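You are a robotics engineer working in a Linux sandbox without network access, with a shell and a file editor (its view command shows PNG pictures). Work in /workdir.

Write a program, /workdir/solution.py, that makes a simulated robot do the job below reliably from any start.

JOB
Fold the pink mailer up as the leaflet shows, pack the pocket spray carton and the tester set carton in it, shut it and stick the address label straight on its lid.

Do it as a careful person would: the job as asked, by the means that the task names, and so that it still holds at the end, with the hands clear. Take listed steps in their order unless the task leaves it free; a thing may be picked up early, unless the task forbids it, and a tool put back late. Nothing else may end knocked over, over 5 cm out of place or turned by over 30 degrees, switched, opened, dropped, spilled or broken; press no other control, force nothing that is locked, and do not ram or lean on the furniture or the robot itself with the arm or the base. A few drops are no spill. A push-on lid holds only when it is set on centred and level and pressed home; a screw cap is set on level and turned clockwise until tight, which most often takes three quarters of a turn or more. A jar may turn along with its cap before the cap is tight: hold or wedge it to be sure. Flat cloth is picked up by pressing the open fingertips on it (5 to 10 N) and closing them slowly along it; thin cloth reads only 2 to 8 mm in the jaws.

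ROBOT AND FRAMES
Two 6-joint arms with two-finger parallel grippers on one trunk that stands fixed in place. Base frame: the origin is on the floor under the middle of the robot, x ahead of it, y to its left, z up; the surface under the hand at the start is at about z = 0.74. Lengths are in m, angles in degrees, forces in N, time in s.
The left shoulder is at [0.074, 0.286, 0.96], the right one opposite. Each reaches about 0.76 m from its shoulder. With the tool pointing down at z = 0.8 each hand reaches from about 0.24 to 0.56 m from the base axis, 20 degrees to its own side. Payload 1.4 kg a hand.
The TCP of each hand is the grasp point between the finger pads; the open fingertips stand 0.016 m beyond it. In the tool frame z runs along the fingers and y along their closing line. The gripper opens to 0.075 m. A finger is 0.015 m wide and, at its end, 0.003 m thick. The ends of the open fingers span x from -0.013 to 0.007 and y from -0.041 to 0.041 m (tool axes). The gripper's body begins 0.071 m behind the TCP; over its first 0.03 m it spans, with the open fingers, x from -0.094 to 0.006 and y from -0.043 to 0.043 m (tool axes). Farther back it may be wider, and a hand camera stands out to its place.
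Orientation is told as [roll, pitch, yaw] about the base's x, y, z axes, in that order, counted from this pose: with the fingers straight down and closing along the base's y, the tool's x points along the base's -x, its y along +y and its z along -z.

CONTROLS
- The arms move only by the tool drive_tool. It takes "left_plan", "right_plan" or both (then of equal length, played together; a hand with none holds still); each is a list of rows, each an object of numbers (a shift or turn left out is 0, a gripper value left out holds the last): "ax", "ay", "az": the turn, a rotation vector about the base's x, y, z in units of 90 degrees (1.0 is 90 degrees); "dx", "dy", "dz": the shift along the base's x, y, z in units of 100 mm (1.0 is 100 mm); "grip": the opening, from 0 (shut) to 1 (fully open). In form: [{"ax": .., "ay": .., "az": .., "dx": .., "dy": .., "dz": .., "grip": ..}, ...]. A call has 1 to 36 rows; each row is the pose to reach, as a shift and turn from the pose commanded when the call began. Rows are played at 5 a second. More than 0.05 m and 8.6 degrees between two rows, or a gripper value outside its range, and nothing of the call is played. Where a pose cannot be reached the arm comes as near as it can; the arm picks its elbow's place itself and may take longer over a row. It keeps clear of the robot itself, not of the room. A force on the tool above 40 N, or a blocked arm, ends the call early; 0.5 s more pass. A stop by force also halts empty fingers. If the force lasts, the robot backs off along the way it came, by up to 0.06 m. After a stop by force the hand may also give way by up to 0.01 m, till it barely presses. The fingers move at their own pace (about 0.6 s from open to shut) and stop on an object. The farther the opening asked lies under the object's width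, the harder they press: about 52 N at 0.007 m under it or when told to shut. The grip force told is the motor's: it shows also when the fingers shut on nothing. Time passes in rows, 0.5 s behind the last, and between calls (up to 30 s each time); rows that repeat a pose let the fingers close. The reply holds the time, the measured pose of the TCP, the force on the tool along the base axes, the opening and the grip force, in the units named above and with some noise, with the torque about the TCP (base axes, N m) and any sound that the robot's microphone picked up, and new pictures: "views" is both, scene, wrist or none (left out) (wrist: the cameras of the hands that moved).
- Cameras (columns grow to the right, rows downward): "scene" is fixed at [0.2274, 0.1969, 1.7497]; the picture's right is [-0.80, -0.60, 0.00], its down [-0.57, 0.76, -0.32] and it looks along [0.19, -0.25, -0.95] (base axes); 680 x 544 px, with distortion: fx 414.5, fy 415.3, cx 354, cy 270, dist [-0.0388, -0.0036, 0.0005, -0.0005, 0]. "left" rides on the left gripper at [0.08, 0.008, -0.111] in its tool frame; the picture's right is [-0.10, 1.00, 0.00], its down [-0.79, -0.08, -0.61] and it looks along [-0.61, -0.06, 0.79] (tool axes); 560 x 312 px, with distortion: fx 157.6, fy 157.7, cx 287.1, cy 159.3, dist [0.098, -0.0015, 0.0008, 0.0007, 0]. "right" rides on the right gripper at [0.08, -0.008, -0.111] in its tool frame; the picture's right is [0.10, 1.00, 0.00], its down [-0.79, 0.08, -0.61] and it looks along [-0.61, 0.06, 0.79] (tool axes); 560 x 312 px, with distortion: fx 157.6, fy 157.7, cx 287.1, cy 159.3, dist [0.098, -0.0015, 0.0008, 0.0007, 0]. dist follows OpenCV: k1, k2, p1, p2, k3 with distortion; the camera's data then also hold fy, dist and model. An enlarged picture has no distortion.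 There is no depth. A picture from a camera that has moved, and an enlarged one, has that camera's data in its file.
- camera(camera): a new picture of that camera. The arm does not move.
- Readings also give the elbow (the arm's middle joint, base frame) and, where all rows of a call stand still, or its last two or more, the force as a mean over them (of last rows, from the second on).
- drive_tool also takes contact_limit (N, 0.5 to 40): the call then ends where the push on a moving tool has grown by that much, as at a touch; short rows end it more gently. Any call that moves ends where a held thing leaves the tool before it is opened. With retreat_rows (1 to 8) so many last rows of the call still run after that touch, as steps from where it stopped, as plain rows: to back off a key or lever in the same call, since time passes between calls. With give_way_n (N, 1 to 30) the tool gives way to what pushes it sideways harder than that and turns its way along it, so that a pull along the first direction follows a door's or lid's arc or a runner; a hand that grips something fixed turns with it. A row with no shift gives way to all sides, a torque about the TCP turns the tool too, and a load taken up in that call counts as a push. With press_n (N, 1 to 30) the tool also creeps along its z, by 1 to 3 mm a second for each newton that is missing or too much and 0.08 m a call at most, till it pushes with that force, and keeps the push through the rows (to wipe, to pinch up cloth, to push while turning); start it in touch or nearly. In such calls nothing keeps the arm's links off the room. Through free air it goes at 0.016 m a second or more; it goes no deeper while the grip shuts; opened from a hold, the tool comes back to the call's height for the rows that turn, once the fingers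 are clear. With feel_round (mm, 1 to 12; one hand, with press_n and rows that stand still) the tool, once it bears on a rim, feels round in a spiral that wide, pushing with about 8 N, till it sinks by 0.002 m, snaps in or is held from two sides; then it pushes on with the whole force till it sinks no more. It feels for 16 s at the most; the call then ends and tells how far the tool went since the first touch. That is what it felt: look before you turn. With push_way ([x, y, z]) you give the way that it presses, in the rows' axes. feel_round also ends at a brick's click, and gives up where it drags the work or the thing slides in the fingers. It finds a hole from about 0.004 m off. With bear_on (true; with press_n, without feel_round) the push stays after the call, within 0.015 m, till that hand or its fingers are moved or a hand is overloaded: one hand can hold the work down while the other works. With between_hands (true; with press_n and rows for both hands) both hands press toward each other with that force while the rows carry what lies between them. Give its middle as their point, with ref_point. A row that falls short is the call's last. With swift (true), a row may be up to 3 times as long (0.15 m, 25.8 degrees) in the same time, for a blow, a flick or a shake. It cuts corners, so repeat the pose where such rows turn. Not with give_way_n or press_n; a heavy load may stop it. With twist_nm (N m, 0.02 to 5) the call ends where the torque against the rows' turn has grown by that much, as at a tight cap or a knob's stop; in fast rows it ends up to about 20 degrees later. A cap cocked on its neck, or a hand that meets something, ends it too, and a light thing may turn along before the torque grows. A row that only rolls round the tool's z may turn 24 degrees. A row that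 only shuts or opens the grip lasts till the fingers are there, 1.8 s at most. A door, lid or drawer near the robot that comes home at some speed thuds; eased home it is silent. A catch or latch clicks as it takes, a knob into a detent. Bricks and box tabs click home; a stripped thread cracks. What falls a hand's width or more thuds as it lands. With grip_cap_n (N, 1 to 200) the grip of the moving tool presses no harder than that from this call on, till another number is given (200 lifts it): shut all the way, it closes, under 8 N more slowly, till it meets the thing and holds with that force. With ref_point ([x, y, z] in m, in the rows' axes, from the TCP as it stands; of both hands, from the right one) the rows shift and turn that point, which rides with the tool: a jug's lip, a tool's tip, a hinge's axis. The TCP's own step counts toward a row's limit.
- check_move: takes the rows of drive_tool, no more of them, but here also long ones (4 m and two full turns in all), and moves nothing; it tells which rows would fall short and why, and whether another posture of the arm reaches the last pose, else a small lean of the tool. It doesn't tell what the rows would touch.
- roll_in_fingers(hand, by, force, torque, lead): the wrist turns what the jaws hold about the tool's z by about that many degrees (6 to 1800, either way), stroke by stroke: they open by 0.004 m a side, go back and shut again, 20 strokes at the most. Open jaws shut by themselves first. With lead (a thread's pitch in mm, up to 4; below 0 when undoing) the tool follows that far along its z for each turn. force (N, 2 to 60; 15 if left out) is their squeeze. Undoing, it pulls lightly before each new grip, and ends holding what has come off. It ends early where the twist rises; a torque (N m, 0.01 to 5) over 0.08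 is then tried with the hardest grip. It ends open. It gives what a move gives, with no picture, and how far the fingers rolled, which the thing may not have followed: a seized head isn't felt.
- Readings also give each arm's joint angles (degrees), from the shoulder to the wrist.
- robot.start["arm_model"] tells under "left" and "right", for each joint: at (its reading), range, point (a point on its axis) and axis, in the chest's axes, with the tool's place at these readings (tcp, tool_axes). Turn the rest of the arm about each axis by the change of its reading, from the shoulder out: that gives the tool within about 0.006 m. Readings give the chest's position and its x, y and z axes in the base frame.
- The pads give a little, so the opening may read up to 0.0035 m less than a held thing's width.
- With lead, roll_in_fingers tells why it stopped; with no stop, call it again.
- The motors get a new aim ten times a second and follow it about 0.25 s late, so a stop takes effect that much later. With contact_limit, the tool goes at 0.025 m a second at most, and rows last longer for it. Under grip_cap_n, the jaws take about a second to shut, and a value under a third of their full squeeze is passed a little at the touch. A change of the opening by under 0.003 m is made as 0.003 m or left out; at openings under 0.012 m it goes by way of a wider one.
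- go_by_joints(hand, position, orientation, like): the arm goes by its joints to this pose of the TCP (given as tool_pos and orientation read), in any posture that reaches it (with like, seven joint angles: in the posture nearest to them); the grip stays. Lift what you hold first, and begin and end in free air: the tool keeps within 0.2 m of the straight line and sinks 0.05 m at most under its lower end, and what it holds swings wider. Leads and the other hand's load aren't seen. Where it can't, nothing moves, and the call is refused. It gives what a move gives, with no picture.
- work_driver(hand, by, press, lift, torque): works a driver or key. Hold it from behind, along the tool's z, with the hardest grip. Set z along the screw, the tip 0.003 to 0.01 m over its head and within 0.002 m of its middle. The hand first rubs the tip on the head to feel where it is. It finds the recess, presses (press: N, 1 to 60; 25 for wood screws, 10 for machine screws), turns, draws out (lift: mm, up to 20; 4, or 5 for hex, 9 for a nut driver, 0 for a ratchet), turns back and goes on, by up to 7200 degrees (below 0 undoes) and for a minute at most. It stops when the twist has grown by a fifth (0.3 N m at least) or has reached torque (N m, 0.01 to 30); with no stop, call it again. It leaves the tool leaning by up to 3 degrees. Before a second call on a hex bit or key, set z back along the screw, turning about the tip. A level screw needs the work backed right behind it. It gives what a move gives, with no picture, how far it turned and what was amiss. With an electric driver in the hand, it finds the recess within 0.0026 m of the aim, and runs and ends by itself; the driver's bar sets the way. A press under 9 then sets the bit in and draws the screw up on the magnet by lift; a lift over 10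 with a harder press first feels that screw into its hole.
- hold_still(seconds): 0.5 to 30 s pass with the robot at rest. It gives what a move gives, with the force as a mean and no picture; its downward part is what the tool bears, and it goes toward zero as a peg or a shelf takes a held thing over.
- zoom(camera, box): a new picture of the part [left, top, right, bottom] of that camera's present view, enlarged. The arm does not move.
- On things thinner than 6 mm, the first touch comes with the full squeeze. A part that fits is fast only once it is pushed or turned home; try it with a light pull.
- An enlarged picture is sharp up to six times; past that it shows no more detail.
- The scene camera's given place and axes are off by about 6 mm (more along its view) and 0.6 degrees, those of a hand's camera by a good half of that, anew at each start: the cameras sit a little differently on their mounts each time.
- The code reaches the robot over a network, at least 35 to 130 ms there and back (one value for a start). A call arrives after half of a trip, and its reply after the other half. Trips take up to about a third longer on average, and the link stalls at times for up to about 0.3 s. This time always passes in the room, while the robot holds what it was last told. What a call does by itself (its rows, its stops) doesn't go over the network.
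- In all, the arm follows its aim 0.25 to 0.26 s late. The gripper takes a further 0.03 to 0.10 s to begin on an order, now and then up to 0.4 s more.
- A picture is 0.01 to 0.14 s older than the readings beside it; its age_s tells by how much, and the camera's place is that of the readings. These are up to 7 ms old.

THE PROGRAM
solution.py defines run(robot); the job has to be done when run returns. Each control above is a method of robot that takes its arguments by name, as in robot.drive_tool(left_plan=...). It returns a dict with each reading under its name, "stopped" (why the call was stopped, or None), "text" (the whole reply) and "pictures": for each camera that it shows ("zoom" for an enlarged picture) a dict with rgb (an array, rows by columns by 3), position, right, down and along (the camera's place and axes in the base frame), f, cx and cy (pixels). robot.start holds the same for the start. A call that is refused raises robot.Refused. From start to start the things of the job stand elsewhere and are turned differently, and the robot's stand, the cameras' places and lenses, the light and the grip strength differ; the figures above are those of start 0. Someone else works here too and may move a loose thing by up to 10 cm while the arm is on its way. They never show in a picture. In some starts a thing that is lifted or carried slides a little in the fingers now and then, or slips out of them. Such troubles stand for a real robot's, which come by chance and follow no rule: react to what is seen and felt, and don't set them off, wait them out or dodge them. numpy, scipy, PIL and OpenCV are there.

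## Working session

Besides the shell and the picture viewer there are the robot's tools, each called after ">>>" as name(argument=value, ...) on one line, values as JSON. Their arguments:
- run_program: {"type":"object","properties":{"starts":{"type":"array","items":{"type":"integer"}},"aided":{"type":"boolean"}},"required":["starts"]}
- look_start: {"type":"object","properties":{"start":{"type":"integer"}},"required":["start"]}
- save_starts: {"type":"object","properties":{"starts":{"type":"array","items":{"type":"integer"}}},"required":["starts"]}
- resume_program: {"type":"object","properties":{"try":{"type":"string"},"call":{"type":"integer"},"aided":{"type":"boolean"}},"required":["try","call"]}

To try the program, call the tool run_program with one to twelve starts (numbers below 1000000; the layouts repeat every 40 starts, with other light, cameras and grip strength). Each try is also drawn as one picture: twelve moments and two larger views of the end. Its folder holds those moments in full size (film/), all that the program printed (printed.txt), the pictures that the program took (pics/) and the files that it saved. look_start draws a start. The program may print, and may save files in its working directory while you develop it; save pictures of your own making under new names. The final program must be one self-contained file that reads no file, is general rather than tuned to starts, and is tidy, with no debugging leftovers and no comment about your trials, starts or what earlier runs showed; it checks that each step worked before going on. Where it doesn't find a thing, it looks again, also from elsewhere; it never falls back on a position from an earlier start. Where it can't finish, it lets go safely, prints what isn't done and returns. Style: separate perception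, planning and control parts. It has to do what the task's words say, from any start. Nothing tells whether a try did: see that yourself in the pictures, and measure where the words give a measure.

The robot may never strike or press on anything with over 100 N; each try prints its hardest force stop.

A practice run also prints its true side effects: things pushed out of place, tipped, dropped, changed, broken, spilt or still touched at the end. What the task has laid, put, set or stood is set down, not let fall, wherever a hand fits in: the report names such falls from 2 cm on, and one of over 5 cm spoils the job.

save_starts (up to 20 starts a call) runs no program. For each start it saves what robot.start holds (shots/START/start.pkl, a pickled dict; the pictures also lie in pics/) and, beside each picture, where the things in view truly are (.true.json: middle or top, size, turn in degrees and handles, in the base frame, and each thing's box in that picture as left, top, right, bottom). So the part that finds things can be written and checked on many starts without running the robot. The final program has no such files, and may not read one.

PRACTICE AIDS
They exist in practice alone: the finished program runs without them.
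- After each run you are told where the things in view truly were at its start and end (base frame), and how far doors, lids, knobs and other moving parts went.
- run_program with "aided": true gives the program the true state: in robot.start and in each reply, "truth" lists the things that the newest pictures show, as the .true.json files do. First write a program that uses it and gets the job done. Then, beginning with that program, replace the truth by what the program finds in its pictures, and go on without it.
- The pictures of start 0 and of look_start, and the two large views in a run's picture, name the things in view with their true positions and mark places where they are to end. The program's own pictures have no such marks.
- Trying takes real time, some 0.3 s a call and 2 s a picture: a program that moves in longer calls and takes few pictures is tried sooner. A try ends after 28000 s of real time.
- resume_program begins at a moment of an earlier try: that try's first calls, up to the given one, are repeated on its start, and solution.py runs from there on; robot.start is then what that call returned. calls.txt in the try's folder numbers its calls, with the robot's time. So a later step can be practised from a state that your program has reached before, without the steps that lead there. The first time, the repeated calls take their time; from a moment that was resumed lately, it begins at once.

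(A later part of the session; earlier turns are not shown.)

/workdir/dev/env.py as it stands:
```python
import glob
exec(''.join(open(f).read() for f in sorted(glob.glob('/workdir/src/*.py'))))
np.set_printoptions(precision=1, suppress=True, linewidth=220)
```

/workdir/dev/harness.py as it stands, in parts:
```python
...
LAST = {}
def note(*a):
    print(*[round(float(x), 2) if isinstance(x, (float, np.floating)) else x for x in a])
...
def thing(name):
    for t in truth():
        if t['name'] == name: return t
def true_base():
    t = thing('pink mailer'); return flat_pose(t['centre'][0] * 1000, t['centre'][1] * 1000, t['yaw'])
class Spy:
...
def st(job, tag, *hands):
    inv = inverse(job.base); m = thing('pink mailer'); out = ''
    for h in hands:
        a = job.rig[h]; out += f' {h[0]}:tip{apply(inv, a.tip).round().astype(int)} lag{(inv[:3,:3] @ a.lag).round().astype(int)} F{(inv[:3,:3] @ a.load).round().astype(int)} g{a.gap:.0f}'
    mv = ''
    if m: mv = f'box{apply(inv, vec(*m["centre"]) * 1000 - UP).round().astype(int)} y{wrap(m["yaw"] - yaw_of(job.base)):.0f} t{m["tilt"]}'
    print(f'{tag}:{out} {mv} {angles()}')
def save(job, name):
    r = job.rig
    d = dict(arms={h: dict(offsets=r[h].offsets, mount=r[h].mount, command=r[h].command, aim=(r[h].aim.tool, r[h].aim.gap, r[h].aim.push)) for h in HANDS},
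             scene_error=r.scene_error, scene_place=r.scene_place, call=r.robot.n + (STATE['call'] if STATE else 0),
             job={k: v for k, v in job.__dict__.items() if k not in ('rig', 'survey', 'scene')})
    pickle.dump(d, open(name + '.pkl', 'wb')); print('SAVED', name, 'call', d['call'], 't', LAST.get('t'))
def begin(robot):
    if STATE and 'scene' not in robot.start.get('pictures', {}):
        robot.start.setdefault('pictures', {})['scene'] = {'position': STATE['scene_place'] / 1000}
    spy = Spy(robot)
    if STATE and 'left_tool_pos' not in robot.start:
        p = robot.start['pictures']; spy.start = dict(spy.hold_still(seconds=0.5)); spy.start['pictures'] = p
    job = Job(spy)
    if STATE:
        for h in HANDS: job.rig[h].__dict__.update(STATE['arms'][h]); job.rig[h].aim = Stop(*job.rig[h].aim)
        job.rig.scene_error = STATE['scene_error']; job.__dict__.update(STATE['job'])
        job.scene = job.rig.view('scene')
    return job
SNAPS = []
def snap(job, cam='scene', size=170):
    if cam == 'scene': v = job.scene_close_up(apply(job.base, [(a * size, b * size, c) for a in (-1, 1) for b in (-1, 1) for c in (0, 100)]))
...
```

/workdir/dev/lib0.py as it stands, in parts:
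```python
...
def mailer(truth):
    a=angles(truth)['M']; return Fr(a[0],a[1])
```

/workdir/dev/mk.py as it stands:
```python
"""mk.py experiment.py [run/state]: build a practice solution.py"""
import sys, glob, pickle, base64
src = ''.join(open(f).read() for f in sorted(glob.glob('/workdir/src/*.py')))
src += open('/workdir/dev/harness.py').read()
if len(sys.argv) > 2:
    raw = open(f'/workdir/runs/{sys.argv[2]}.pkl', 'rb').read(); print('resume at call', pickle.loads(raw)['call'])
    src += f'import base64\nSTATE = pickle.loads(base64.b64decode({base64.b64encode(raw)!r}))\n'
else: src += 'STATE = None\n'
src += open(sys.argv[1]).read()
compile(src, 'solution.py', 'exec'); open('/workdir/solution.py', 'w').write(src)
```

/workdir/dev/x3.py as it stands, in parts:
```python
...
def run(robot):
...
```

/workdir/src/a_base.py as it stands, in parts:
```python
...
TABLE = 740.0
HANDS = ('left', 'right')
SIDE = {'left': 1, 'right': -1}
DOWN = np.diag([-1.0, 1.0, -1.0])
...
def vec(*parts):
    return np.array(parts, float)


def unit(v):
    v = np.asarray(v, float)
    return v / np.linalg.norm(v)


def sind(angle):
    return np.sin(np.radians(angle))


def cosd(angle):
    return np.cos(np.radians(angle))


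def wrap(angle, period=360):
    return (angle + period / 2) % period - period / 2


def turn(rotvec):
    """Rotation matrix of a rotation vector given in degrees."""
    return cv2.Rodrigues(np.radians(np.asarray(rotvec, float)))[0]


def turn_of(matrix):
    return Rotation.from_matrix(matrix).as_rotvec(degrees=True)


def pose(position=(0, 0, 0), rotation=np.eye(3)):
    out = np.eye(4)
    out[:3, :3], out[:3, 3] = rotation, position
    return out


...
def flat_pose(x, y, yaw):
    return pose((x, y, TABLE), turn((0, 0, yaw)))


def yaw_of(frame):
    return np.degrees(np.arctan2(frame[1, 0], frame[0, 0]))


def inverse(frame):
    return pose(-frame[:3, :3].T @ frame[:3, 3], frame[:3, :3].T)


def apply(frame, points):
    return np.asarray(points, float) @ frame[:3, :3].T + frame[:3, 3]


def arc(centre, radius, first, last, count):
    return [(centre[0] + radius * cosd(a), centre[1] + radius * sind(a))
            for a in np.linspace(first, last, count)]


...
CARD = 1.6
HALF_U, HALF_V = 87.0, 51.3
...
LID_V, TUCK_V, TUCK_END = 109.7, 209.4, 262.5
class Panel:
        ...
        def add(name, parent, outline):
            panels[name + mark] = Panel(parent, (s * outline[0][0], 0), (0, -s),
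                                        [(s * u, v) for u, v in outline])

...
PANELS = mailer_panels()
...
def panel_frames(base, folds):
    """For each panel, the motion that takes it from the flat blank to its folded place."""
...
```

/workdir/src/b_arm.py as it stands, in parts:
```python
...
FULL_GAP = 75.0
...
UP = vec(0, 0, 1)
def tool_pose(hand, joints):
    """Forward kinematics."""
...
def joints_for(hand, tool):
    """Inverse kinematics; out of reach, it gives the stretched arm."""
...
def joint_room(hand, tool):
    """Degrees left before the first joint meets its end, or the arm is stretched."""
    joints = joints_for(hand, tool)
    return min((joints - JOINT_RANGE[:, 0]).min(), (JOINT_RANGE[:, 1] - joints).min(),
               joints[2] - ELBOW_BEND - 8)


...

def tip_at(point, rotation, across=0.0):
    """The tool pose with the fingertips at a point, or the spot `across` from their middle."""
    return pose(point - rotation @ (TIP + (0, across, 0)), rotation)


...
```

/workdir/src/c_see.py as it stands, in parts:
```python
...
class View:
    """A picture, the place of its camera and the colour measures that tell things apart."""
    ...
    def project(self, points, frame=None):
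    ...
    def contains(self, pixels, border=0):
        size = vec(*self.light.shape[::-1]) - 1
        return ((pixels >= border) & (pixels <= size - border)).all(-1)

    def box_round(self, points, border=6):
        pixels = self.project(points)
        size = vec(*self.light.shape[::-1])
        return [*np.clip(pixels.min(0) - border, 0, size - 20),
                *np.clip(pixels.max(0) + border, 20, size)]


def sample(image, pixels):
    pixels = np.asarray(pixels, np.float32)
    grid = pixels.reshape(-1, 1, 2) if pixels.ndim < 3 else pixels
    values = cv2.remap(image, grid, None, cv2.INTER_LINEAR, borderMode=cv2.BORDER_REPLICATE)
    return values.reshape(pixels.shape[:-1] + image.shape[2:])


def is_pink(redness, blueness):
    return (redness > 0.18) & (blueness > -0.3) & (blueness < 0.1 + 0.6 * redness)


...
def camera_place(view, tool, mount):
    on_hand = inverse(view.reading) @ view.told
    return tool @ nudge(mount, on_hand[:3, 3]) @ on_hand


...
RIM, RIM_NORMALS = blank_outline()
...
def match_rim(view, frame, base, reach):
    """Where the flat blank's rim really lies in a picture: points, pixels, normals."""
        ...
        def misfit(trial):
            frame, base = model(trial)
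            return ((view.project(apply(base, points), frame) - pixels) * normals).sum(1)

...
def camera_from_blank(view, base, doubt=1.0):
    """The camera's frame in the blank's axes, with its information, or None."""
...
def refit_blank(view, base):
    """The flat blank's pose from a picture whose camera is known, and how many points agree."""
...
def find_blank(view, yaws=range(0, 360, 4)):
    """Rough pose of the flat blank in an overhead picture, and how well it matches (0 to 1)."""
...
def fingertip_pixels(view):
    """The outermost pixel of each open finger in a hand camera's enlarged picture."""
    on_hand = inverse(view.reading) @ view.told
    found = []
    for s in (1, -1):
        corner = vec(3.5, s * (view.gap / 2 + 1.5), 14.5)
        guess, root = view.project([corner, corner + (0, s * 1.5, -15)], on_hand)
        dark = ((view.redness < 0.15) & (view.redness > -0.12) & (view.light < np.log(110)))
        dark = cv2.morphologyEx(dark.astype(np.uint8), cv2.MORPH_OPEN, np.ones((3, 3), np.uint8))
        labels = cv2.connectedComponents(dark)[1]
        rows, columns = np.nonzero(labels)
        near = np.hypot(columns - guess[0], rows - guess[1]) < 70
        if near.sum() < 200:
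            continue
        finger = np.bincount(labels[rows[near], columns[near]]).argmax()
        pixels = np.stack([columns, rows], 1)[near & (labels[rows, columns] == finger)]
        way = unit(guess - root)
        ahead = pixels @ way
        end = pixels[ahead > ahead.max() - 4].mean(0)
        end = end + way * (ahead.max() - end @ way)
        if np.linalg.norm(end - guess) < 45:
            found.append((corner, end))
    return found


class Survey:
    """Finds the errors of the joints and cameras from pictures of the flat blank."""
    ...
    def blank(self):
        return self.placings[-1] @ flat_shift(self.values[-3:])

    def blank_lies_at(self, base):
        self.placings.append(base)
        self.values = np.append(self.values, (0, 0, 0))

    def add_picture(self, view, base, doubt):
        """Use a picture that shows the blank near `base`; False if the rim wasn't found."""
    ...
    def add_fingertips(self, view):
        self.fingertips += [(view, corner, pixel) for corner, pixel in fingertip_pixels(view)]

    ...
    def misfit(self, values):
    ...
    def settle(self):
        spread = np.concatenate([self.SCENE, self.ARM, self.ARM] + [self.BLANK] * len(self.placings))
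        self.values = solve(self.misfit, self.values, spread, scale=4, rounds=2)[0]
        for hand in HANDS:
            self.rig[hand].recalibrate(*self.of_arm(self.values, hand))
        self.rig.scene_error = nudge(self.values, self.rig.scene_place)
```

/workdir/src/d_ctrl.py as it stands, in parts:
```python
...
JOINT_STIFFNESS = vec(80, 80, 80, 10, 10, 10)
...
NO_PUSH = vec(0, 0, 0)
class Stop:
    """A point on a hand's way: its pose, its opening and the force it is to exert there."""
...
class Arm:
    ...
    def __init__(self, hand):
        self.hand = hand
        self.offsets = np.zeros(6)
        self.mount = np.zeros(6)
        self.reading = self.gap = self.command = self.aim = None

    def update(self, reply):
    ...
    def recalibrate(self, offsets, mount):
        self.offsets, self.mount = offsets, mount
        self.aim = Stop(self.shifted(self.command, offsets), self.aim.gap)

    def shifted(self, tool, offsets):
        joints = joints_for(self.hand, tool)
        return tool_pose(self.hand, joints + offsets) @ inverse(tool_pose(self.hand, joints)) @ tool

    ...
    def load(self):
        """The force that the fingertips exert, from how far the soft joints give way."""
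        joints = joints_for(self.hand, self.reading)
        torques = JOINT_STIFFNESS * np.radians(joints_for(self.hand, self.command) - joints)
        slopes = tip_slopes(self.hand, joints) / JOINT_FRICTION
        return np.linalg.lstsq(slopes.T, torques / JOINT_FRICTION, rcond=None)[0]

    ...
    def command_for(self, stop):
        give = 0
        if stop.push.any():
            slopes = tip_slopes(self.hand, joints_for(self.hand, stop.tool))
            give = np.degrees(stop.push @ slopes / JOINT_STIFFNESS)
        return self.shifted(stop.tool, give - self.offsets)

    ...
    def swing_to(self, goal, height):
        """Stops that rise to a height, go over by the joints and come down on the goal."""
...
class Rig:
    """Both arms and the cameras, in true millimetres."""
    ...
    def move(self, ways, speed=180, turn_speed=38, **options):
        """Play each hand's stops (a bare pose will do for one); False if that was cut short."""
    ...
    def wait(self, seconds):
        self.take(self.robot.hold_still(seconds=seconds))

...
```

```bash
cd /workdir && cat > dev/off.py <<'E'
"""offline loading of a run's pictures"""
exec(open('/workdir/dev/env.py').read())
import json, pickle, re, os
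def load(run, name):
    d = json.load(open(f'/workdir/runs/{run}/pics/{name}.json')); d['rgb'] = cv2.imread(f'/workdir/runs/{run}/pics/{name}.png')[..., ::-1]
    return d
class FakeRobot:
    def __init__(s, run):
        s.start = pickle.load(open(f'/workdir/shots/{int(run.split("start")[1]) % 40}/start.pkl', 'rb'))
def views(run):
    rig = Rig(FakeRobot(run)); on = {h: inverse(rig[h].reading) @ View(load(run, '000_' + h)).told for h in HANDS}
    out = []; last = 'scene'
    for f in sorted(glob.glob(f'/workdir/runs/{run}/pics/*.png')):
        n = os.path.basename(f)[:-4]
        if n.startswith('000'): continue
        v = View(load(run, n)); v.name = n; cam = n[4:]
        if cam == 'zoom': cam = 'scene' if v.told[2, 3] > 1500 else last
        if cam != 'scene': v.hand = last = cam; v.reading = v.told @ inverse(on[cam]); v.gap = 75
        out.append(v)
    return rig, out
def place(rig, v):
    v.frame = rig.scene_error @ v.told if not v.hand else camera_place(v, rig[v.hand].shifted(v.reading, rig[v.hand].offsets), rig[v.hand].mount)
def montage(ims, width=1200, name='/tmp/m.png'):
    rows, row = [], []
    for im in ims:
        if row and sum(i.shape[1] for i in row) + im.shape[1] > width: rows.append(row); row = []
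        row.append(im)
    rows = [np.hstack([np.pad(i, ((0, max(j.shape[0] for j in r) - i.shape[0]), (0, 0), (0, 0))) for i in r]) for r in rows + [row]]; w = max(r.shape[1] for r in rows)
    cv2.imwrite(name, np.vstack([np.pad(r, ((0, 0), (0, w - r.shape[1]), (0, 0))) for r in rows])[..., ::-1])
def dots(v, px, col=(255, 255, 0), im=None):
    im = np.ascontiguousarray(v.rgb).copy() if im is None else im
    for p in px[v.contains(px)]: im[int(round(p[1])), int(round(p[0]))] = col
    return im
E
cat > /tmp/t.py <<'E'
exec(open('/workdir/dev/off.py').read())
rig,V=views('029_start11'); s=Survey(rig)
base=refit_blank(V[0],find_blank(V[0])[0])[0]; s.blank_lies_at(base); s.add_picture(V[1],base,.5); seen=set(); ims=[]
for v in V[2:]:
    if v.name.endswith('zoom'):
        if v.hand: s.add_fingertips(v); print(v.name,[ (p-v.project(c,inverse(v.reading)@v.told)) for c,p in fingertip_pixels(v)])
        continue
    if not v.hand: continue
    place(rig,v); b,doubt=s.blank,.5
    if v.hand not in seen: seen.add(v.hand); b,doubt=find_blank(v,[yaw_of(b)])[0],1
    fit=camera_from_blank(v,b,doubt); 
    if fit is None: print(v.name,None); continue
    P,px,n=match_rim(v,fit[0],b,3); e=((v.project(P,fit[0])-px)*n).sum(1)
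    allp=v.project(apply(b,RIM),fit[0]); off=fit[0]@inverse(v.frame)
    print(v.name,v.contains(allp,4).sum(),len(P),(abs(e)<1.2).sum(),round(e.std(),2),apply(off,b[:3,3])-b[:3,3],turn_of(off[:3,:3]))
    if v.hand=='left': ims.append(dots(v,allp)[:230,80:480])
    s.add_picture(v,b,doubt); s.settle()
print(s.blank[:3,3],yaw_of(s.blank)); print(s.misfit(s.values))
montage(ims[:6])
E
rm -f /tmp/m.png; python3 /tmp/t.py
```

```text
006_left 183 173 173 0.27 [17.4 -1.3 -4.8] [-2.2  0.2  4.6]
008_left 283 192 192 0.26 [-10.3  10.2 -10.4] [ 1.   1.2 -0. ]
009_zoom [array([ 8.9, -5.5]), array([-6.1, -3.8])]
012_left 270 218 216 0.39 [ 7.7 -1.7  1.3] [ 0.1 -0.6  0.2]
016_right 264 217 217 0.28 [ 6.6  7.9 -0.2] [-3.4  2.9 -2.2]
019_right 214 158 158 0.26 [-0.3  1.7  0.5] [-0.3  0.4  0.2]
020_zoom [array([  2.1, -10.3]), array([  9.8, -12.2])]
023_right 302 225 220 0.43 [ 4.5 -7.5 -1. ] [-0.2  0.8 -0.1]
029_left 198 140 139 0.25 [ 3.5 -4.1  1.5] [-0.1 -0.6  0.2]
031_left 209 165 165 0.23 [ 1.6 -1.1  1.5] [-0.7 -0.3  0. ]
032_zoom [array([ 8.8, 28.5]), array([-7.4, 18.6])]
035_left 208 172 171 0.29 [ 0.4 -0.2  1.1] [-0.4  0.1  0.2]
037_left 280 210 206 0.41 [ 0.  -1.9  0. ] [-0.1 -0.1 -0.1]
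041_right 257 170 170 0.23 [-0.3  0.7  1.6] [0.1 0.5 0.5]
044_right 210 186 186 0.24 [ 0.8 -0.6 -1.6] [0.2 0.2 0.1]
045_zoom [array([-2.1,  8.9]), array([-19.6,  35. ])]
047_right 230 174 174 0.25 [ 0.6 -1.4 -1.2] [ 0.3 -0.  -0. ]
050_right 312 208 206 0.39 [ 0.3 -0.3  0.3] [-0.  -0.2  0.1]
[401.4 -66.6 740. ] 6.618744291085539
[ -0.   -0.    0.    0.4   0.1   0.1  -0.7  -0.2   0.5  -1.1  -0.5  -0.6  -6.2   3.8  -6.4   2.2   3.4  -0.6   0.8   0.3   0.1   0.6  -0.1   0.3  -0.2   0.6   0.   -0.7  -0.6  -0.4  -0.4   0.9   0.4  -1.1  -0.6   0.4
   0.8  -1.3  -0.1  -0.3   0.6  -0.5   0.5  -0.6   0.6   0.6  -0.7   0.    0.5  -0.1   0.3  -1.4  -0.4  -0.2   0.    0.    0.5  -1.5   0.3   0.3  -0.1  -0.6  -0.2  -0.4  -0.4  -0.3   0.2  -0.1   0.8  -0.1   0.8   0.9
   0.3   0.   -0.6   0.6   0.7   0.2   0.3  -0.6  -0.6   0.9   0.1  -0.1   0.   -0.1   0.3   0.   -0.5   0.4  -0.3   1.4  -0.4   1.5  -1.1   1.5  -1.1   2.5  -0.3 -15.5   0.2  -9.7   0.9  -8.1  13.6 -21.1]
```

View /tmp/m.png

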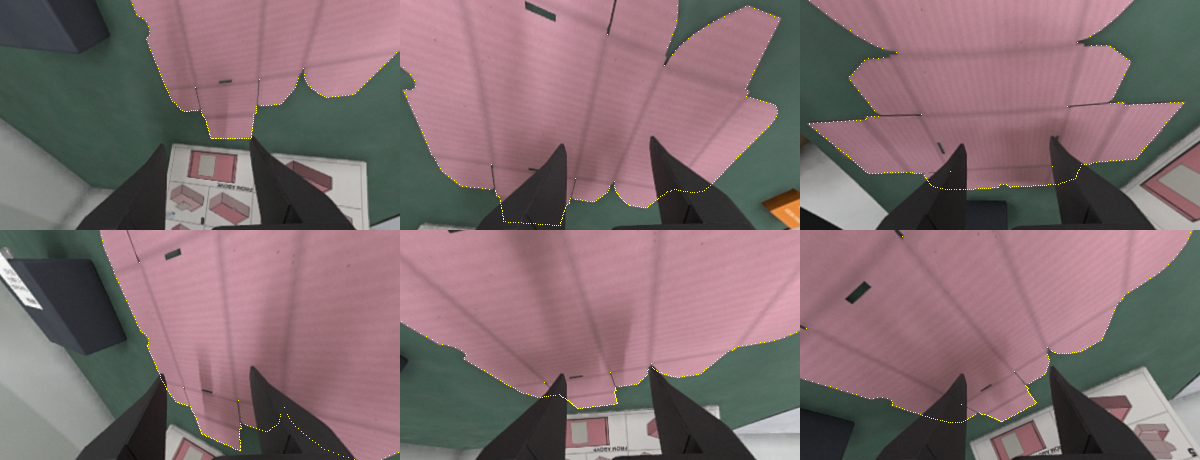

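```bash
cd /workdir && python3 - <<'E'
import re
def sub(f,a,b):
    s=open(f).read(); assert s.count(a)==1,(f,a,s.count(a)); open(f,'w').write(s.replace(a,b))
sub('src/c_see.py','''        if np.linalg.norm(end - guess) < 45:
            found.append((corner, end))''','''        around = end + np.array(arc((0, 0), 14, -70, 70, 7)) @ [way, way[::-1] * (1, -1)]
        clear = is_pink(sample(view.redness, around), sample(view.blueness, around)).all()
        if clear and np.linalg.norm(end - guess) < 45:
            found.append((corner, end))''')
sub('src/d_ctrl.py','''        self.mount = np.zeros(6)
''','''        self.mount = np.zeros(6)
        self.sag = np.zeros(6)
''')
sub('src/d_ctrl.py','''        self.aim = Stop(self.shifted(self.command, offsets), self.aim.gap)
''','''        self.aim = Stop(self.shifted(self.command, offsets - self.sag), self.aim.gap)

    def learn_sag(self, rate=0.6):
        """In free air, what the joints lag behind their aim is made up for from now on."""
        behind = joints_for(self.hand, self.command) - joints_for(self.hand, self.reading)
        if joint_room(self.hand, self.reading) > 2:
            self.sag += rate * (np.clip(behind, -2, 2) - self.sag)
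''')
sub('src/d_ctrl.py','''        torques = JOINT_STIFFNESS * np.radians(joints_for(self.hand, self.command) - joints)
''','''        behind = joints_for(self.hand, self.command) - joints - self.sag
        torques = JOINT_STIFFNESS * np.radians(behind)
''')
sub('src/d_ctrl.py','give - self.offsets)','give + self.sag - self.offsets)')
sub('src/b_arm.py','''def tip_at(''','''def lean(hand, inward=0.0, forward=0.0, yaw=0.0):
    """Tool axes with the fingers tilted from straight down towards the middle and ahead."""
    s = SIDE[hand]
    return turn((-s * inward, 0, 0)) @ turn((0, -forward, 0)) @ turn((0, 0, s * yaw)) @ DOWN


def within_reach(hand, tool, room=8):
    """The pose, drawn towards the arm's own place as far as is needed to reach it."""
    way = unit((vec(300, SIDE[hand] * 280, 0) - tool[:3, 3]) * (1, 1, 0))
    options = [pose(way * shift) @ tool for shift in range(0, 300, 10)]
    return next((option for option in options if joint_room(hand, option) >= room), options[-1])


def tip_at(''')
E
cat > src/e_plan.py <<'E'


# ============================================================== planning

LID_LEFT, LID_AWAY = 0.0, -90.0


class Hinge:
    """A place on a crease, from which points are named by radius and angle (mailer axes)."""

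    def __init__(self, name, station=0.0, folds=None):
        panel = PANELS[name]
        frame = panel_frames(np.eye(4), folds or {})[panel.parent]
        self.origin = apply(frame, panel.pivot + abs(panel.axis) * station)
        self.up = frame[:3, 2]
        self.out = frame[:3, :3] @ np.cross(UP, panel.axis)

    def ray(self, angle):
        return self.out * cosd(angle) + self.up * sind(angle)

    def at(self, radius, angle, behind=0.0):
        """The point on the flap when folded to `angle`, or so far off its outer face."""
        return self.origin + radius * self.ray(angle) + behind * self.ray(angle - 90)
E
cat > src/f_job.py <<'E'


# ============================================================== the job

PARKED = vec(-40, 5, 98, 72, 90, 0)
FINGERTIP_BOX = (200, 100, 380, 200)
LANDING = 14


class Job:
    def __init__(self, robot):
        self.rig = Rig(robot)
        self.survey = Survey(self.rig)
        self.base = None
        self.facing = LID_LEFT
        self.folds = {}

    # ---------------------------------------------------------- moves

    def go(self, hand, *stops, **options):
        return self.rig.move({hand: list(stops)}, **options)

    def travel(self, hand, goal, height=150):
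        """Through free air to a stop, no lower on the way than `height` over the table."""
        goal = goal if isinstance(goal, Stop) else Stop(goal)
        arm = self.rig[hand]
        way = arm.swing_to(goal.tool, TABLE + height)
        arrived = self.go(hand, way[0], *(Stop(tool, goal.gap) for tool in way[1:]))
        if arrived:
            arm.learn_sag()
        return arrived

    def park(self, *hands, height=150):
        self.rig.move({hand: self.rig[hand].swing_to(tool_pose(hand, PARKED), TABLE + height)
                       for hand in hands})

    def stop(self, point, rotation, gap=None, push=NO_PUSH, across=0.0):
        """A stop with its point and push in the mailer's axes; the tool turns with the mailer."""
        askew = turn((0, 0, wrap(yaw_of(self.base) - self.facing)))
        return Stop(tip_at(apply(self.base, point), askew @ rotation, across), gap,
                    self.base[:3, :3] @ push)

    def hold_down(self, hand, spot, rotation, force, height=60):
        """Press the shut fingertips on the base."""
        point = vec(*spot, CARD + 1)
        self.travel(hand, self.stop(point + UP * 14, rotation, 0), height)
        self.go(hand, self.stop(point, rotation), Stop(push=UP * -force), speed=LANDING)

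    def back_off(self, hand, distance, rise=0.0):
        """Ease the push, then draw back along the fingers."""
        tool = self.rig[hand].tool
        self.go(hand, tool, pose(UP * rise - tool[:3, 2] * distance) @ tool, speed=120)

    # ---------------------------------------------------------- looking

    def scene_close_up(self, points):
        return self.rig.view('scene', self.scene.box_round(points))

    def find_blank(self):
        self.park(*HANDS)
        self.scene = self.rig.view('scene')
        rough, score = find_blank(self.scene)
        self.base = refit_blank(self.scene, rough)[0]

    def calibrate(self, first):
        """Picture the flat blank from the scene camera and from many poses of each hand."""
        survey = self.survey
        survey.blank_lies_at(self.base)
        survey.add_picture(self.scene_close_up(apply(self.base, RIM)), self.base, 0.5)
        looks = [(150, 10, 5, 0), (60, 10, 10, -60)] if first else [
            (50, 0, 10, 0), (50, 45, 10, 0), (60, 15, 25, 20), (60, 10, 0, -70), (110, 10, 5, 0)]
        for hand in HANDS:
            for k, (height, inward, forward, yaw) in enumerate(looks):
                rotation = lean(hand, inward, forward, yaw)
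                spot = apply(survey.blank, (0, 20, height))
                tool = within_reach(hand, tip_at(spot - rotation[:, 2] * (1, 1, 0) * 40, rotation))
                self.travel(hand, Stop(tool, FULL_GAP), 50 if k else 150)
                view, base, doubt = self.rig.view(hand), survey.blank, 0.5
                if first and k == 0:
                    base, doubt = find_blank(view, [yaw_of(base)])[0], 1
                ok = survey.add_picture(view, base, doubt)
                if not first and k in (0, 3):
                    survey.add_fingertips(self.rig.view(hand, FINGERTIP_BOX))
                if first or k in (0, len(looks) - 1):
                    survey.settle()
                if not ok: note('look', hand, k, ok)
            self.park(hand)
        self.base = survey.blank
        note('survey', len(survey.fingertips), survey.misfit(survey.values).std(), abs(survey.misfit(survey.values)).max())

    # ---------------------------------------------------------- folding

    def lift_edge(self, hand, hinge, radius, angle, force, forward=10):
        """Raise a flat flap by the friction of a finger's pad on its far edge."""
        gap, rotation = 40, lean(hand, 10, forward)

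        def pad(point, push=NO_PUSH):
            return self.stop(point, rotation, gap, push, SIDE[hand] * gap / 2)

        outside = hinge.at(radius + 9, 0) + UP * 0.5
        self.travel(hand, pad(outside + UP * 14), 50)
        self.go(hand, pad(outside), pad(outside, UP * -3), speed=LANDING)
        self.go(hand, pad(hinge.at(radius, 0), UP * -3 - hinge.out * (force + 2)), speed=20)
        st(self, 'at edge', hand)
        self.go(hand, *(pad(hinge.at(radius - 1, a), 0.4 * force * hinge.ray(a + 90) - force * hinge.ray(a))
                        for a in np.linspace(0, angle, 9)), speed=50)
        st(self, 'lifted', hand)
        self.go(hand, pad(hinge.at(radius + 6, angle, 5)), pad(hinge.at(radius + 25, angle * 0.6, 10)), speed=80)
E
cat > dev/x4.py <<'E'
def run(robot):
    job = begin(robot)
    job.find_blank(); job.calibrate(True); job.calibrate(False)
    job.rig.view('scene'); print(job.base[:3,3], yaw_of(job.base), true_base()[:3,3], yaw_of(true_base()), [job.rig[h].sag for h in HANDS])
    save(job, 'cal')
E
python3 - <<'E'
s=open('/workdir/dev/harness.py').read()
s=s.replace("dict(offsets=r[h].offsets,","dict(sag=r[h].sag, offsets=r[h].offsets,")
s=s.replace("""    inv = inverse(job.base); m = thing""","""    if LAST.get('truth') is not None: job.rig.robot.camera(camera='scene')
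    inv = inverse(job.base); m = thing""")
open('/workdir/dev/harness.py','w').write(s)
E
python3 dev/mk.py dev/x4.py
```

```text
(no output)
```

>>> run_program(starts=[11], aided=true)

```text
start 11: the program ran to its end; ended at 86 s after 41 calls; force stops 0; side effects: none; picture: runs/030_start11/film.png
truly, at the start (base frame, m): pink mailer middle [0.407, -0.054, 0.741], turned 8.0 degrees; pocket spray carton middle [0.256, 0.326, 0.749], turned 38.0 degrees; pink mailer inside top [0.406, -0.05, 0.742], turned 8.0 degrees; tester set carton middle [0.409, 0.368, 0.748], turned -105.0 degrees; address label middle [0.333, -0.275, 0.815], turned -90.0 degrees; pink mailer left front ear middle [0.313, -0.148, 0.741], turned to -0.0 degrees (shut 90.0, open 0.0); pink mailer left outer wall middle [0.292, -0.071, 0.741], turned to -0.0 degrees (shut 90.0, open 0.0); pink mailer left wall top middle [0.26, -0.076, 0.741], turned to -0.0 degrees (shut 90.0, open 0.0); label feeder middle [0.376, -0.275, 0.777], turned -90.0 degrees; pink mailer left inner wall middle [0.229, -0.08, 0.741], turned to -0.0 degrees (shut 90.0, open 0.0); pink mailer front wall middle [0.419, -0.133, 0.741], turned to -0.0 degrees (shut 90.0, open 0.0); pink mailer left back ear middle [0.29, 0.009, 0.741], turned to 0.0 degrees (shut 90.0, open 0.0); pink mailer left lid wing middle [0.286, 0.09, 0.741], turned to 0.0 degrees (shut 90.0, open 0.0); pink mailer tuck flap middle [0.373, 0.179, 0.741], turned to -0.0 degrees (shut 90.0, open 0.0); pink mailer lid middle [0.384, 0.104, 0.741], turned to -0.0 degrees (shut 90.0, open 0.0); pink mailer back wall middle [0.395, 0.026, 0.741], turned to -0.0 degrees (shut 90.0, open 0.0)
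truly, at the end (base frame, m): pink mailer middle [0.407, -0.054, 0.741], turned 8.0 degrees; pocket spray carton middle [0.256, 0.326, 0.749], turned 38.0 degrees; pink mailer inside top [0.406, -0.05, 0.742], turned 8.0 degrees; tester set carton middle [0.409, 0.368, 0.748], turned -105.0 degrees; address label middle [0.333, -0.275, 0.815], turned -90.0 degrees; label feeder middle [0.376, -0.275, 0.777], turned -90.0 degrees; pink mailer left front ear middle [0.313, -0.148, 0.741], turned to -0.0 degrees (shut 90.0, open 0.0); pink mailer tuck flap middle [0.373, 0.179, 0.741], turned to -0.0 degrees (shut 90.0, open 0.0); pink mailer front wall middle [0.419, -0.133, 0.741], turned to -0.0 degrees (shut 90.0, open 0.0)
truly, parts that move: pink mailer left front ear turns from 90 (shut) to 0 (open) degrees: -0 at the start, -0 to -0 on the way, -0 at the end; pink mailer left outer wall turns from 90 (shut) to 0 (open) degrees: -0 at the start, -0 to -0 on the way, -0 at the end; pink mailer left wall top turns from 90 (shut) to 0 (open) degrees: -0 at the start, -0 to -0 on the way, -0 at the end; pink mailer left inner wall turns from 90 (shut) to 0 (open) degrees: -0 at the start, -0 to -0 on the way, -0 at the end; pink mailer front wall turns from 90 (shut) to 0 (open) degrees: -0 at the start, -0 to -0 on the way, -0 at the end; pink mailer left back ear turns from 90 (shut) to 0 (open) degrees: 0 at the start, 0 to 0 on the way, 0 at the end; pink mailer left lid wing turns from 90 (shut) to 0 (open) degrees: 0 at the start, 0 to 0 on the way, 0 at the end; pink mailer tuck flap turns from 90 (shut) to 0 (open) degrees: -0 at the start, -0 to -0 on the way, -0 at the end
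survey 0 0.42 1.17
survey 7 1.15 8.15
[402.  -65.2 740. ] 6.712393736791239 [407. -54. 740.] 8.0 [array([ 0.1,  0.1, -0.3,  0.1, -0.1,  0.1]), array([-0.1, -0.1, -0.1,  0.1,  0. ,  0. ])]
SAVED cal call 41 t 86.1
```

```bash
cd /workdir && python3 - <<'E'
s=open('/workdir/dev/harness.py').read()
s=s.replace("""t = thing('pink mailer'); return flat_pose(t['centre'][0] * 1000, t['centre'][1] * 1000, t['yaw'])""","""t = thing('pink mailer'); return LAST.get('gauge', np.eye(4)) @ flat_pose(t['centre'][0] * 1000, t['centre'][1] * 1000, t['yaw'])""")
s=s.replace("""    if m: mv = f'box{apply(inv, vec(*m["centre"]) * 1000 - UP).round().astype(int)} y{wrap(m["yaw"] - yaw_of(job.base)):.0f} t{m["tilt"]}'""","""    if m: mv = f'box{apply(inv, true_base()[:3, 3] + UP * (m["centre"][2] * 1000 - 741)).round().astype(int)} y{wrap(yaw_of(true_base()) - yaw_of(job.base)):.0f} t{m["tilt"]}'""")
s=s.replace("""        job.scene = job.rig.view('scene')
""","""        job.scene = job.rig.view('scene')
        if not hasattr(job, 'gauge'): set_gauge(job)
        LAST['gauge'] = job.gauge
""")
s+='''def set_gauge(job):
    job.rig.view('scene'); LAST['gauge'] = np.eye(4); job.gauge = LAST['gauge'] = job.base @ inverse(true_base())
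'''
open('/workdir/dev/harness.py','w').write(s)
E
cat >> src/f_job.py <<'E'

    def raise_back_wall(self):
        hinge = Hinge('back')
        self.hold_down('right', (0, -20), lean('right', 50), 14)
        self.lift_edge('left', hinge, TUCK_END - HALF_V, 50, 3)
        st(self, 'let go', 'left')

        def tip(radius, angle, inward, behind=4):
            return self.stop(hinge.at(radius, angle, behind), lean('left', inward), 0)

        self.go('left', tip(250, 15, 40), tip(235, 6, 55, 0))
        self.go('left', tip(180, 7, 55, 0), *(tip(180, a, 55) for a in range(20, 91, 14)), speed=100)
        st(self, 'up', 'left')
        self.go('left', tip(46, 90, 55), speed=100)
        st(self, 'down', 'left')
        self.go('left', *(tip(46, a, 50) for a in range(100, 126, 12)), speed=40)
        st(self, '124', 'left', 'right'); snap(self)
        self.back_off('right', 30)
        self.go('right', self.stop(vec(0, -170, 40), lean('right', 40)))
        self.go('left', *(tip(46, a, 45) for a in range(130, 156, 8)), speed=40)
        st(self, '154', 'left'); snap(self)
        self.rig.wait(20)
        self.go('left', *(tip(46, a, 50) for a in range(140, 79, -15)), tip(80, 50, 50), speed=60)
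        st(self, 'free', 'left'); snap(self)
E
cat > dev/x5.py <<'E'
def run(robot):
    job = begin(robot)
    job.raise_back_wall()
    save(job, 'back')
E
python3 dev/mk.py dev/x5.py 030_start11/cal
```

```text
resume at call 41
```

>>> resume_program(try="030_start11", call=41, aided=true)

```text
start 11: the program ran to its end; ended at 150 s after 29 calls; force stops 0; side effects: order label feed is still touched; picture: runs/031_start11/film.png
truly, at the start (base frame, m): pink mailer middle [0.407, -0.054, 0.741], turned 8.0 degrees; pocket spray carton middle [0.256, 0.326, 0.749], turned 38.0 degrees; pink mailer inside top [0.406, -0.05, 0.742], turned 8.0 degrees; tester set carton middle [0.409, 0.368, 0.748], turned -105.0 degrees; address label middle [0.333, -0.275, 0.815], turned -90.0 degrees; pink mailer left front ear middle [0.313, -0.148, 0.741], turned to -0.0 degrees (shut 90.0, open 0.0); pink mailer left outer wall middle [0.292, -0.071, 0.741], turned to -0.0 degrees (shut 90.0, open 0.0); pink mailer left wall top middle [0.26, -0.076, 0.741], turned to -0.0 degrees (shut 90.0, open 0.0); label feeder middle [0.376, -0.275, 0.777], turned -90.0 degrees; pink mailer left inner wall middle [0.229, -0.08, 0.741], turned to -0.0 degrees (shut 90.0, open 0.0); pink mailer front wall middle [0.419, -0.133, 0.741], turned to -0.0 degrees (shut 90.0, open 0.0); pink mailer left back ear middle [0.29, 0.009, 0.741], turned to 0.0 degrees (shut 90.0, open 0.0); pink mailer left lid wing middle [0.286, 0.09, 0.741], turned to 0.0 degrees (shut 90.0, open 0.0); pink mailer tuck flap middle [0.373, 0.179, 0.741], turned to -0.0 degrees (shut 90.0, open 0.0); pink mailer lid middle [0.384, 0.104, 0.741], turned to -0.0 degrees (shut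 90.0, open 0.0); pink mailer back wall middle [0.395, 0.026, 0.741], turned to -0.0 degrees (shut 90.0, open 0.0)
truly, at the end (base frame, m): pink mailer middle [0.407, -0.054, 0.741], turned 8.0 degrees; pocket spray carton middle [0.256, 0.326, 0.749], turned 38.0 degrees; pink mailer inside top [0.406, -0.05, 0.742], turned 8.0 degrees; tester set carton middle [0.409, 0.368, 0.748], turned -105.0 degrees; address label middle [0.359, -0.291, 0.815], turned -123.0 degrees; pink mailer back wall middle [0.395, 0.026, 0.742], turned to 0.6 degrees (shut 90.0, open 0.0); pink mailer lid middle [0.384, 0.104, 0.742], turned to -0.9 degrees (shut 90.0, open 0.0); label feeder middle [0.395, -0.315, 0.777], turned -123.0 degrees; pink mailer front wall middle [0.419, -0.134, 0.741], turned to 0.2 degrees (shut 90.0, open 0.0); pink mailer right lid wing middle [0.482, 0.119, 0.742], turned to -0.0 degrees (shut 90.0, open 0.0); pink mailer left lid wing middle [0.286, 0.09, 0.742], turned to -0.0 degrees (shut 90.0, open 0.0); pink mailer right back ear middle [0.501, 0.039, 0.742], turned to 0.0 degrees (shut 90.0, open 0.0); pink mailer left back ear middle [0.29, 0.009, 0.742], turned to -0.0 degrees (shut 90.0, open 0.0); pink mailer tuck flap middle [0.373, 0.179, 0.742], turned to 0.9 degrees (shut 90.0, open 0.0); pink mailer right front ear middle [0.524, -0.117, 0.741], turned to 0.0 degrees (shut 90.0, open 0.0); pink mailer left front ear middle [0.313, -0.148, 0.741], turned to 0.0 degrees (shut 90.0, open 0.0)
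truly, parts that move: pink mailer left front ear turns from 90 (shut) to 0 (open) degrees: -0 at the start, -0 to -0 on the way, 0 at the end; pink mailer left outer wall turns from 90 (shut) to 0 (open) degrees: -0 at the start, -0 to -0 on the way, 0 at the end; pink mailer left wall top turns from 90 (shut) to 0 (open) degrees: -0 at the start, -0 to -0 on the way, -0 at the end; pink mailer left inner wall turns from 90 (shut) to 0 (open) degrees: -0 at the start, -0 to -0 on the way, -0 at the end; pink mailer front wall turns from 90 (shut) to 0 (open) degrees: -0 at the start, -0 to 0.2 on the way, 0.2 at the end; pink mailer left back ear turns from 90 (shut) to 0 (open) degrees: 0 at the start, 0 to 0 on the way, -0 at the end; pink mailer left lid wing turns from 90 (shut) to 0 (open) degrees: 0 at the start, 0 to 0 on the way, -0 at the end; pink mailer tuck flap turns from 90 (shut) to 0 (open) degrees: -0 at the start, -0 to 1 on the way, 0.9 at the end
at edge: l:tip[ -3 240   4] lag[3 3 0] F[ 1 -5 -3] g40 box[0 0 0] y0 t0 
lifted: l:tip[ -1 150 167] lag[ 1 16 -2] F[1 0 0] g40 box[0 0 0] y0 t0 
let go: l:tip[ -1 238 115] lag[ 1  3 -1] F[0 1 0] g40 box[0 0 0] y0 t0 T=1
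up: l:tip[ -2  55 183] lag[ 2  0 -2] F[ 0 -1 -1] g0 box[0 0 0] y0 t0 
down: l:tip[-2 55 50] lag[ 2  1 -3] F[ 1 -1 -1] g0 box[0 0 0] y0 t0 
124: l:tip[-4 28 43] lag[ 4  1 -2] F[ 1 -1  0] g0 r:tip[ -2 -22  -2] lag[2 2 5] F[  1   0 -13] g0 box[0 0 0] y0 t0 
154: l:tip[-3 11 27] lag[ 3  1 -2] F[ 1 -1 -1] g0 box[0 0 0] y0 t0 
free: l:tip[ -2 103  58] lag[2 3 2] F[1 2 1] g0 box[0 0 0] y0 t0 
SAVED back call 70 t 149.8
```

```bash
cd /workdir && ls runs; for r in runs/01*; do grep -l -i "pad" $r/solution.py; done; cat dev/e2.py | head -30
```

```text
002_start8
003_start8
004_start8
005_start8
006_start8
007_start8
008_start7
009_start7
010_start7
011_start7
012_start7
013_start7
014_start7
015_start7
016_start7
017_start7
018_start7
019_start8
020_start8
021_start48
021_start7
021_start8
022_start7
023_start7
024_start7
025_start7
026_start7
027_start7
028_start7
029_start11
029_start3
030_start11
031_start11
def run(robot):
    r=Rig(robot); r.cam('scene'); M=mailer(r.truth)
    def st(tag,h='right',side=0):
        print(tag,'tip',M.inv(r.p[h]+r.R[h]@TIP),'err',(M.R.T@(r.p[h]-r.cp[h])*1000).round(0),'F',(M.R.T@r.F[h]).round(0),{k:v for k,v in angles(r.last['truth']).items() if v!=0 and k!='M'})
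    RL=frame(M.d(0.7,0.0,-1),x=[-1,1,0])
    def RR(a): return mat(M.d(0,1,0)*np.radians(a))@frame(M.d(0,0.3,-1),y=M.d(1,0,0)*-1)
    def P(u,w,a): return (tcp(M(u,0,w),RR(a)),RR(a),0)
    def arc(a0,a1,rad,t): return [P(87+rad*np.cos(np.radians(a)),rad*np.sin(np.radians(a)),t) for a in np.linspace(a0,a1,int(abs(a1-a0)/10)+2)]
    r.show();r.go(left=[(r.cp['left']+[0,0,0.03],None,0)]);r.show();r.go(right=[(r.cp['right']+[0,0,0.03],None,1)]);r.show()
    r.go(left=[(r.cp['left']+[0,0,0.03],None,0),(tcp(M(-70,0,30),RL),RL,0)],right=[P(220,30,55)]);r.show();print(r.q,ik('right',*P(220,30,55)[:2]));return
    r.go(left=[(tcp(M(-70,0,18),RL),RL,0)],step=0.01);r.go(left=[(tcp(M(-70,0,-25),RL),RL,0)],step=0.003); st('L','left',0)
    r.go(right=[P(200,10,55),P(158,7,55)],step=0.008);st('under')
    r.go(right=[P(148,20,55),P(135,30,55)],step=0.008);st('up')
    r.go(right=[P(120,25,55)],step=0.008);st('in')
    for a in (90,125,150,175,190):
        r.go(right=arc(35,a,42,55 if a<100 else 30),step=0.015);st('fold %d'%a)
        r.go(right=arc(a,25,44,55 if a<100 else 30),step=0.015);st('  rel')
    print(angles(r.last['truth']))
```

View /workdir/runs/031_start11/snaps.png

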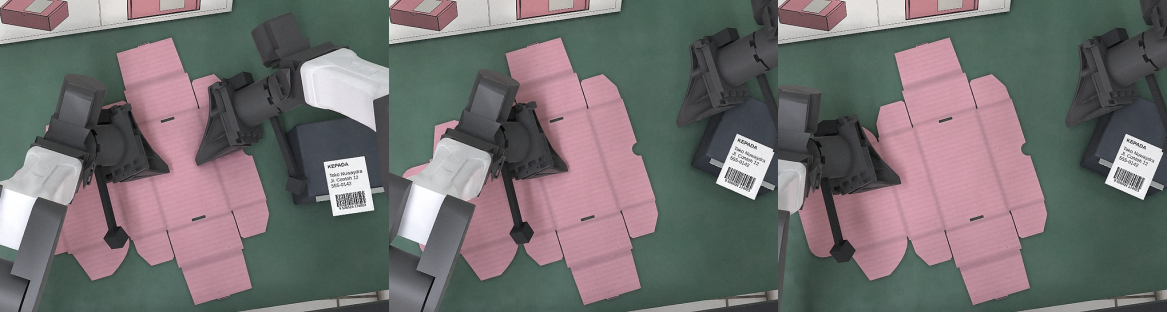

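```bash
cd /workdir && for r in runs/00[3-9]* runs/01[0-8]*; do echo "$r $(sed -n '/^def run/,$p' $r/solution.py | wc -l) $(tail -3 $r/printed.txt | cut -c1-110 | tail -1)"; done
```

```text
runs/003_start8 14 Refused: -12637 is not a number from 0 to 560
runs/004_start8 11 449.3035577531127 120.95283025640309
runs/005_start8 12  right p [ 0.2486 -0.4505  0.9992] err mm [-1.4 -0.5 -0.8] rot err [-0.2  0.2 -0.2] F [-0.6  0.5 -0.9] gap 0.0
runs/006_start8 22 end t 22.5 tip [181.7  24.6  32.3] err [ 1.6 -0.8 -3.3] rot [-0.5  0.2  0.2] F [-0.4  0.1 -3.3] {'M': ([0.373,
runs/007_start8 20 end tip [188.1  24.2  32.5] err [ 2.9 -0.8 -2.8] rot [-0.1 -0.5  0.1] F [ 0.2  0.5 -0.4] {'M': ([0.373, -0.043
runs/008_start7 20 end tip [205.6  22.4  15.2] err [19.1 -2.5 -7.4] rot [-0.3 -4.1  0. ] F [ 3.2  1.2 -0.1] {'M': ([0.374, 0.026,
runs/009_start7 33 {'M': ([0.377, 0.024, 0.741], -109.0, 0), 'low': 0, 'lwt': 1, 'liw': 0, 'lfe': 0, 'fw': 1, 'rfe': 0, 'lbe': 0,
runs/010_start7 36 up tip [ 35.8 -88.5  31.3] err [ 1. -3. -4.] F [-0. -0. -2.] {}
runs/011_start7 36 up tip [ 36.  -86.2  31.3] err [ 1. -1. -4.] F [-1. -0. -3.] {}
runs/012_start7 36 up tip [ 40.5 -98.8  28.8] err [  4. -13.  -8.] F [ 1. -2. -2.] {'bw': 7, 'fw': 2}
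runs/013_start7 36 up tip [ 35.1 -89.   33.2] err [ 0. -4. -2.] F [ 0. -0. -1.] {'fw': 1}
runs/014_start7 27 {'M': ([0.376, 0.023, 0.741], -110.0, 0), 'riw': 30, 'bw': 0, 'rwt': 26, 'row': 0, 'fw': 0, 'rbe': 0, 'low': 0
runs/015_start7 17 {'M': ([0.376, 0.037, 0.741], -112.0, 0), 'riw': 40, 'row': 0, 'rwt': 37, 'low': 0, 'rbe': 0, 'bw': 0, 'lbe': 
runs/016_start7 18 {'left': array([ 19.6,  50.1,   0. ,  89.7,  39.9,  58.2, -22.2]), 'right': array([  7.4,   5.9,   0. , 161.2,
runs/017_start7 18 {'M': ([0.377, 0.11, 0.742], -102.0, 1), 'riw': 48, 'bw': 0, 'rwt': 4, 'rbe': 0, 'row': -1, 'l': 0, 'rfe': 0, 
runs/018_start7 13 rel tip [215.7   8.6  58.7] err [ 0. -1. -1.] F [-1.  1. -0.] {'rwt': 91, 'riw': 42}
```

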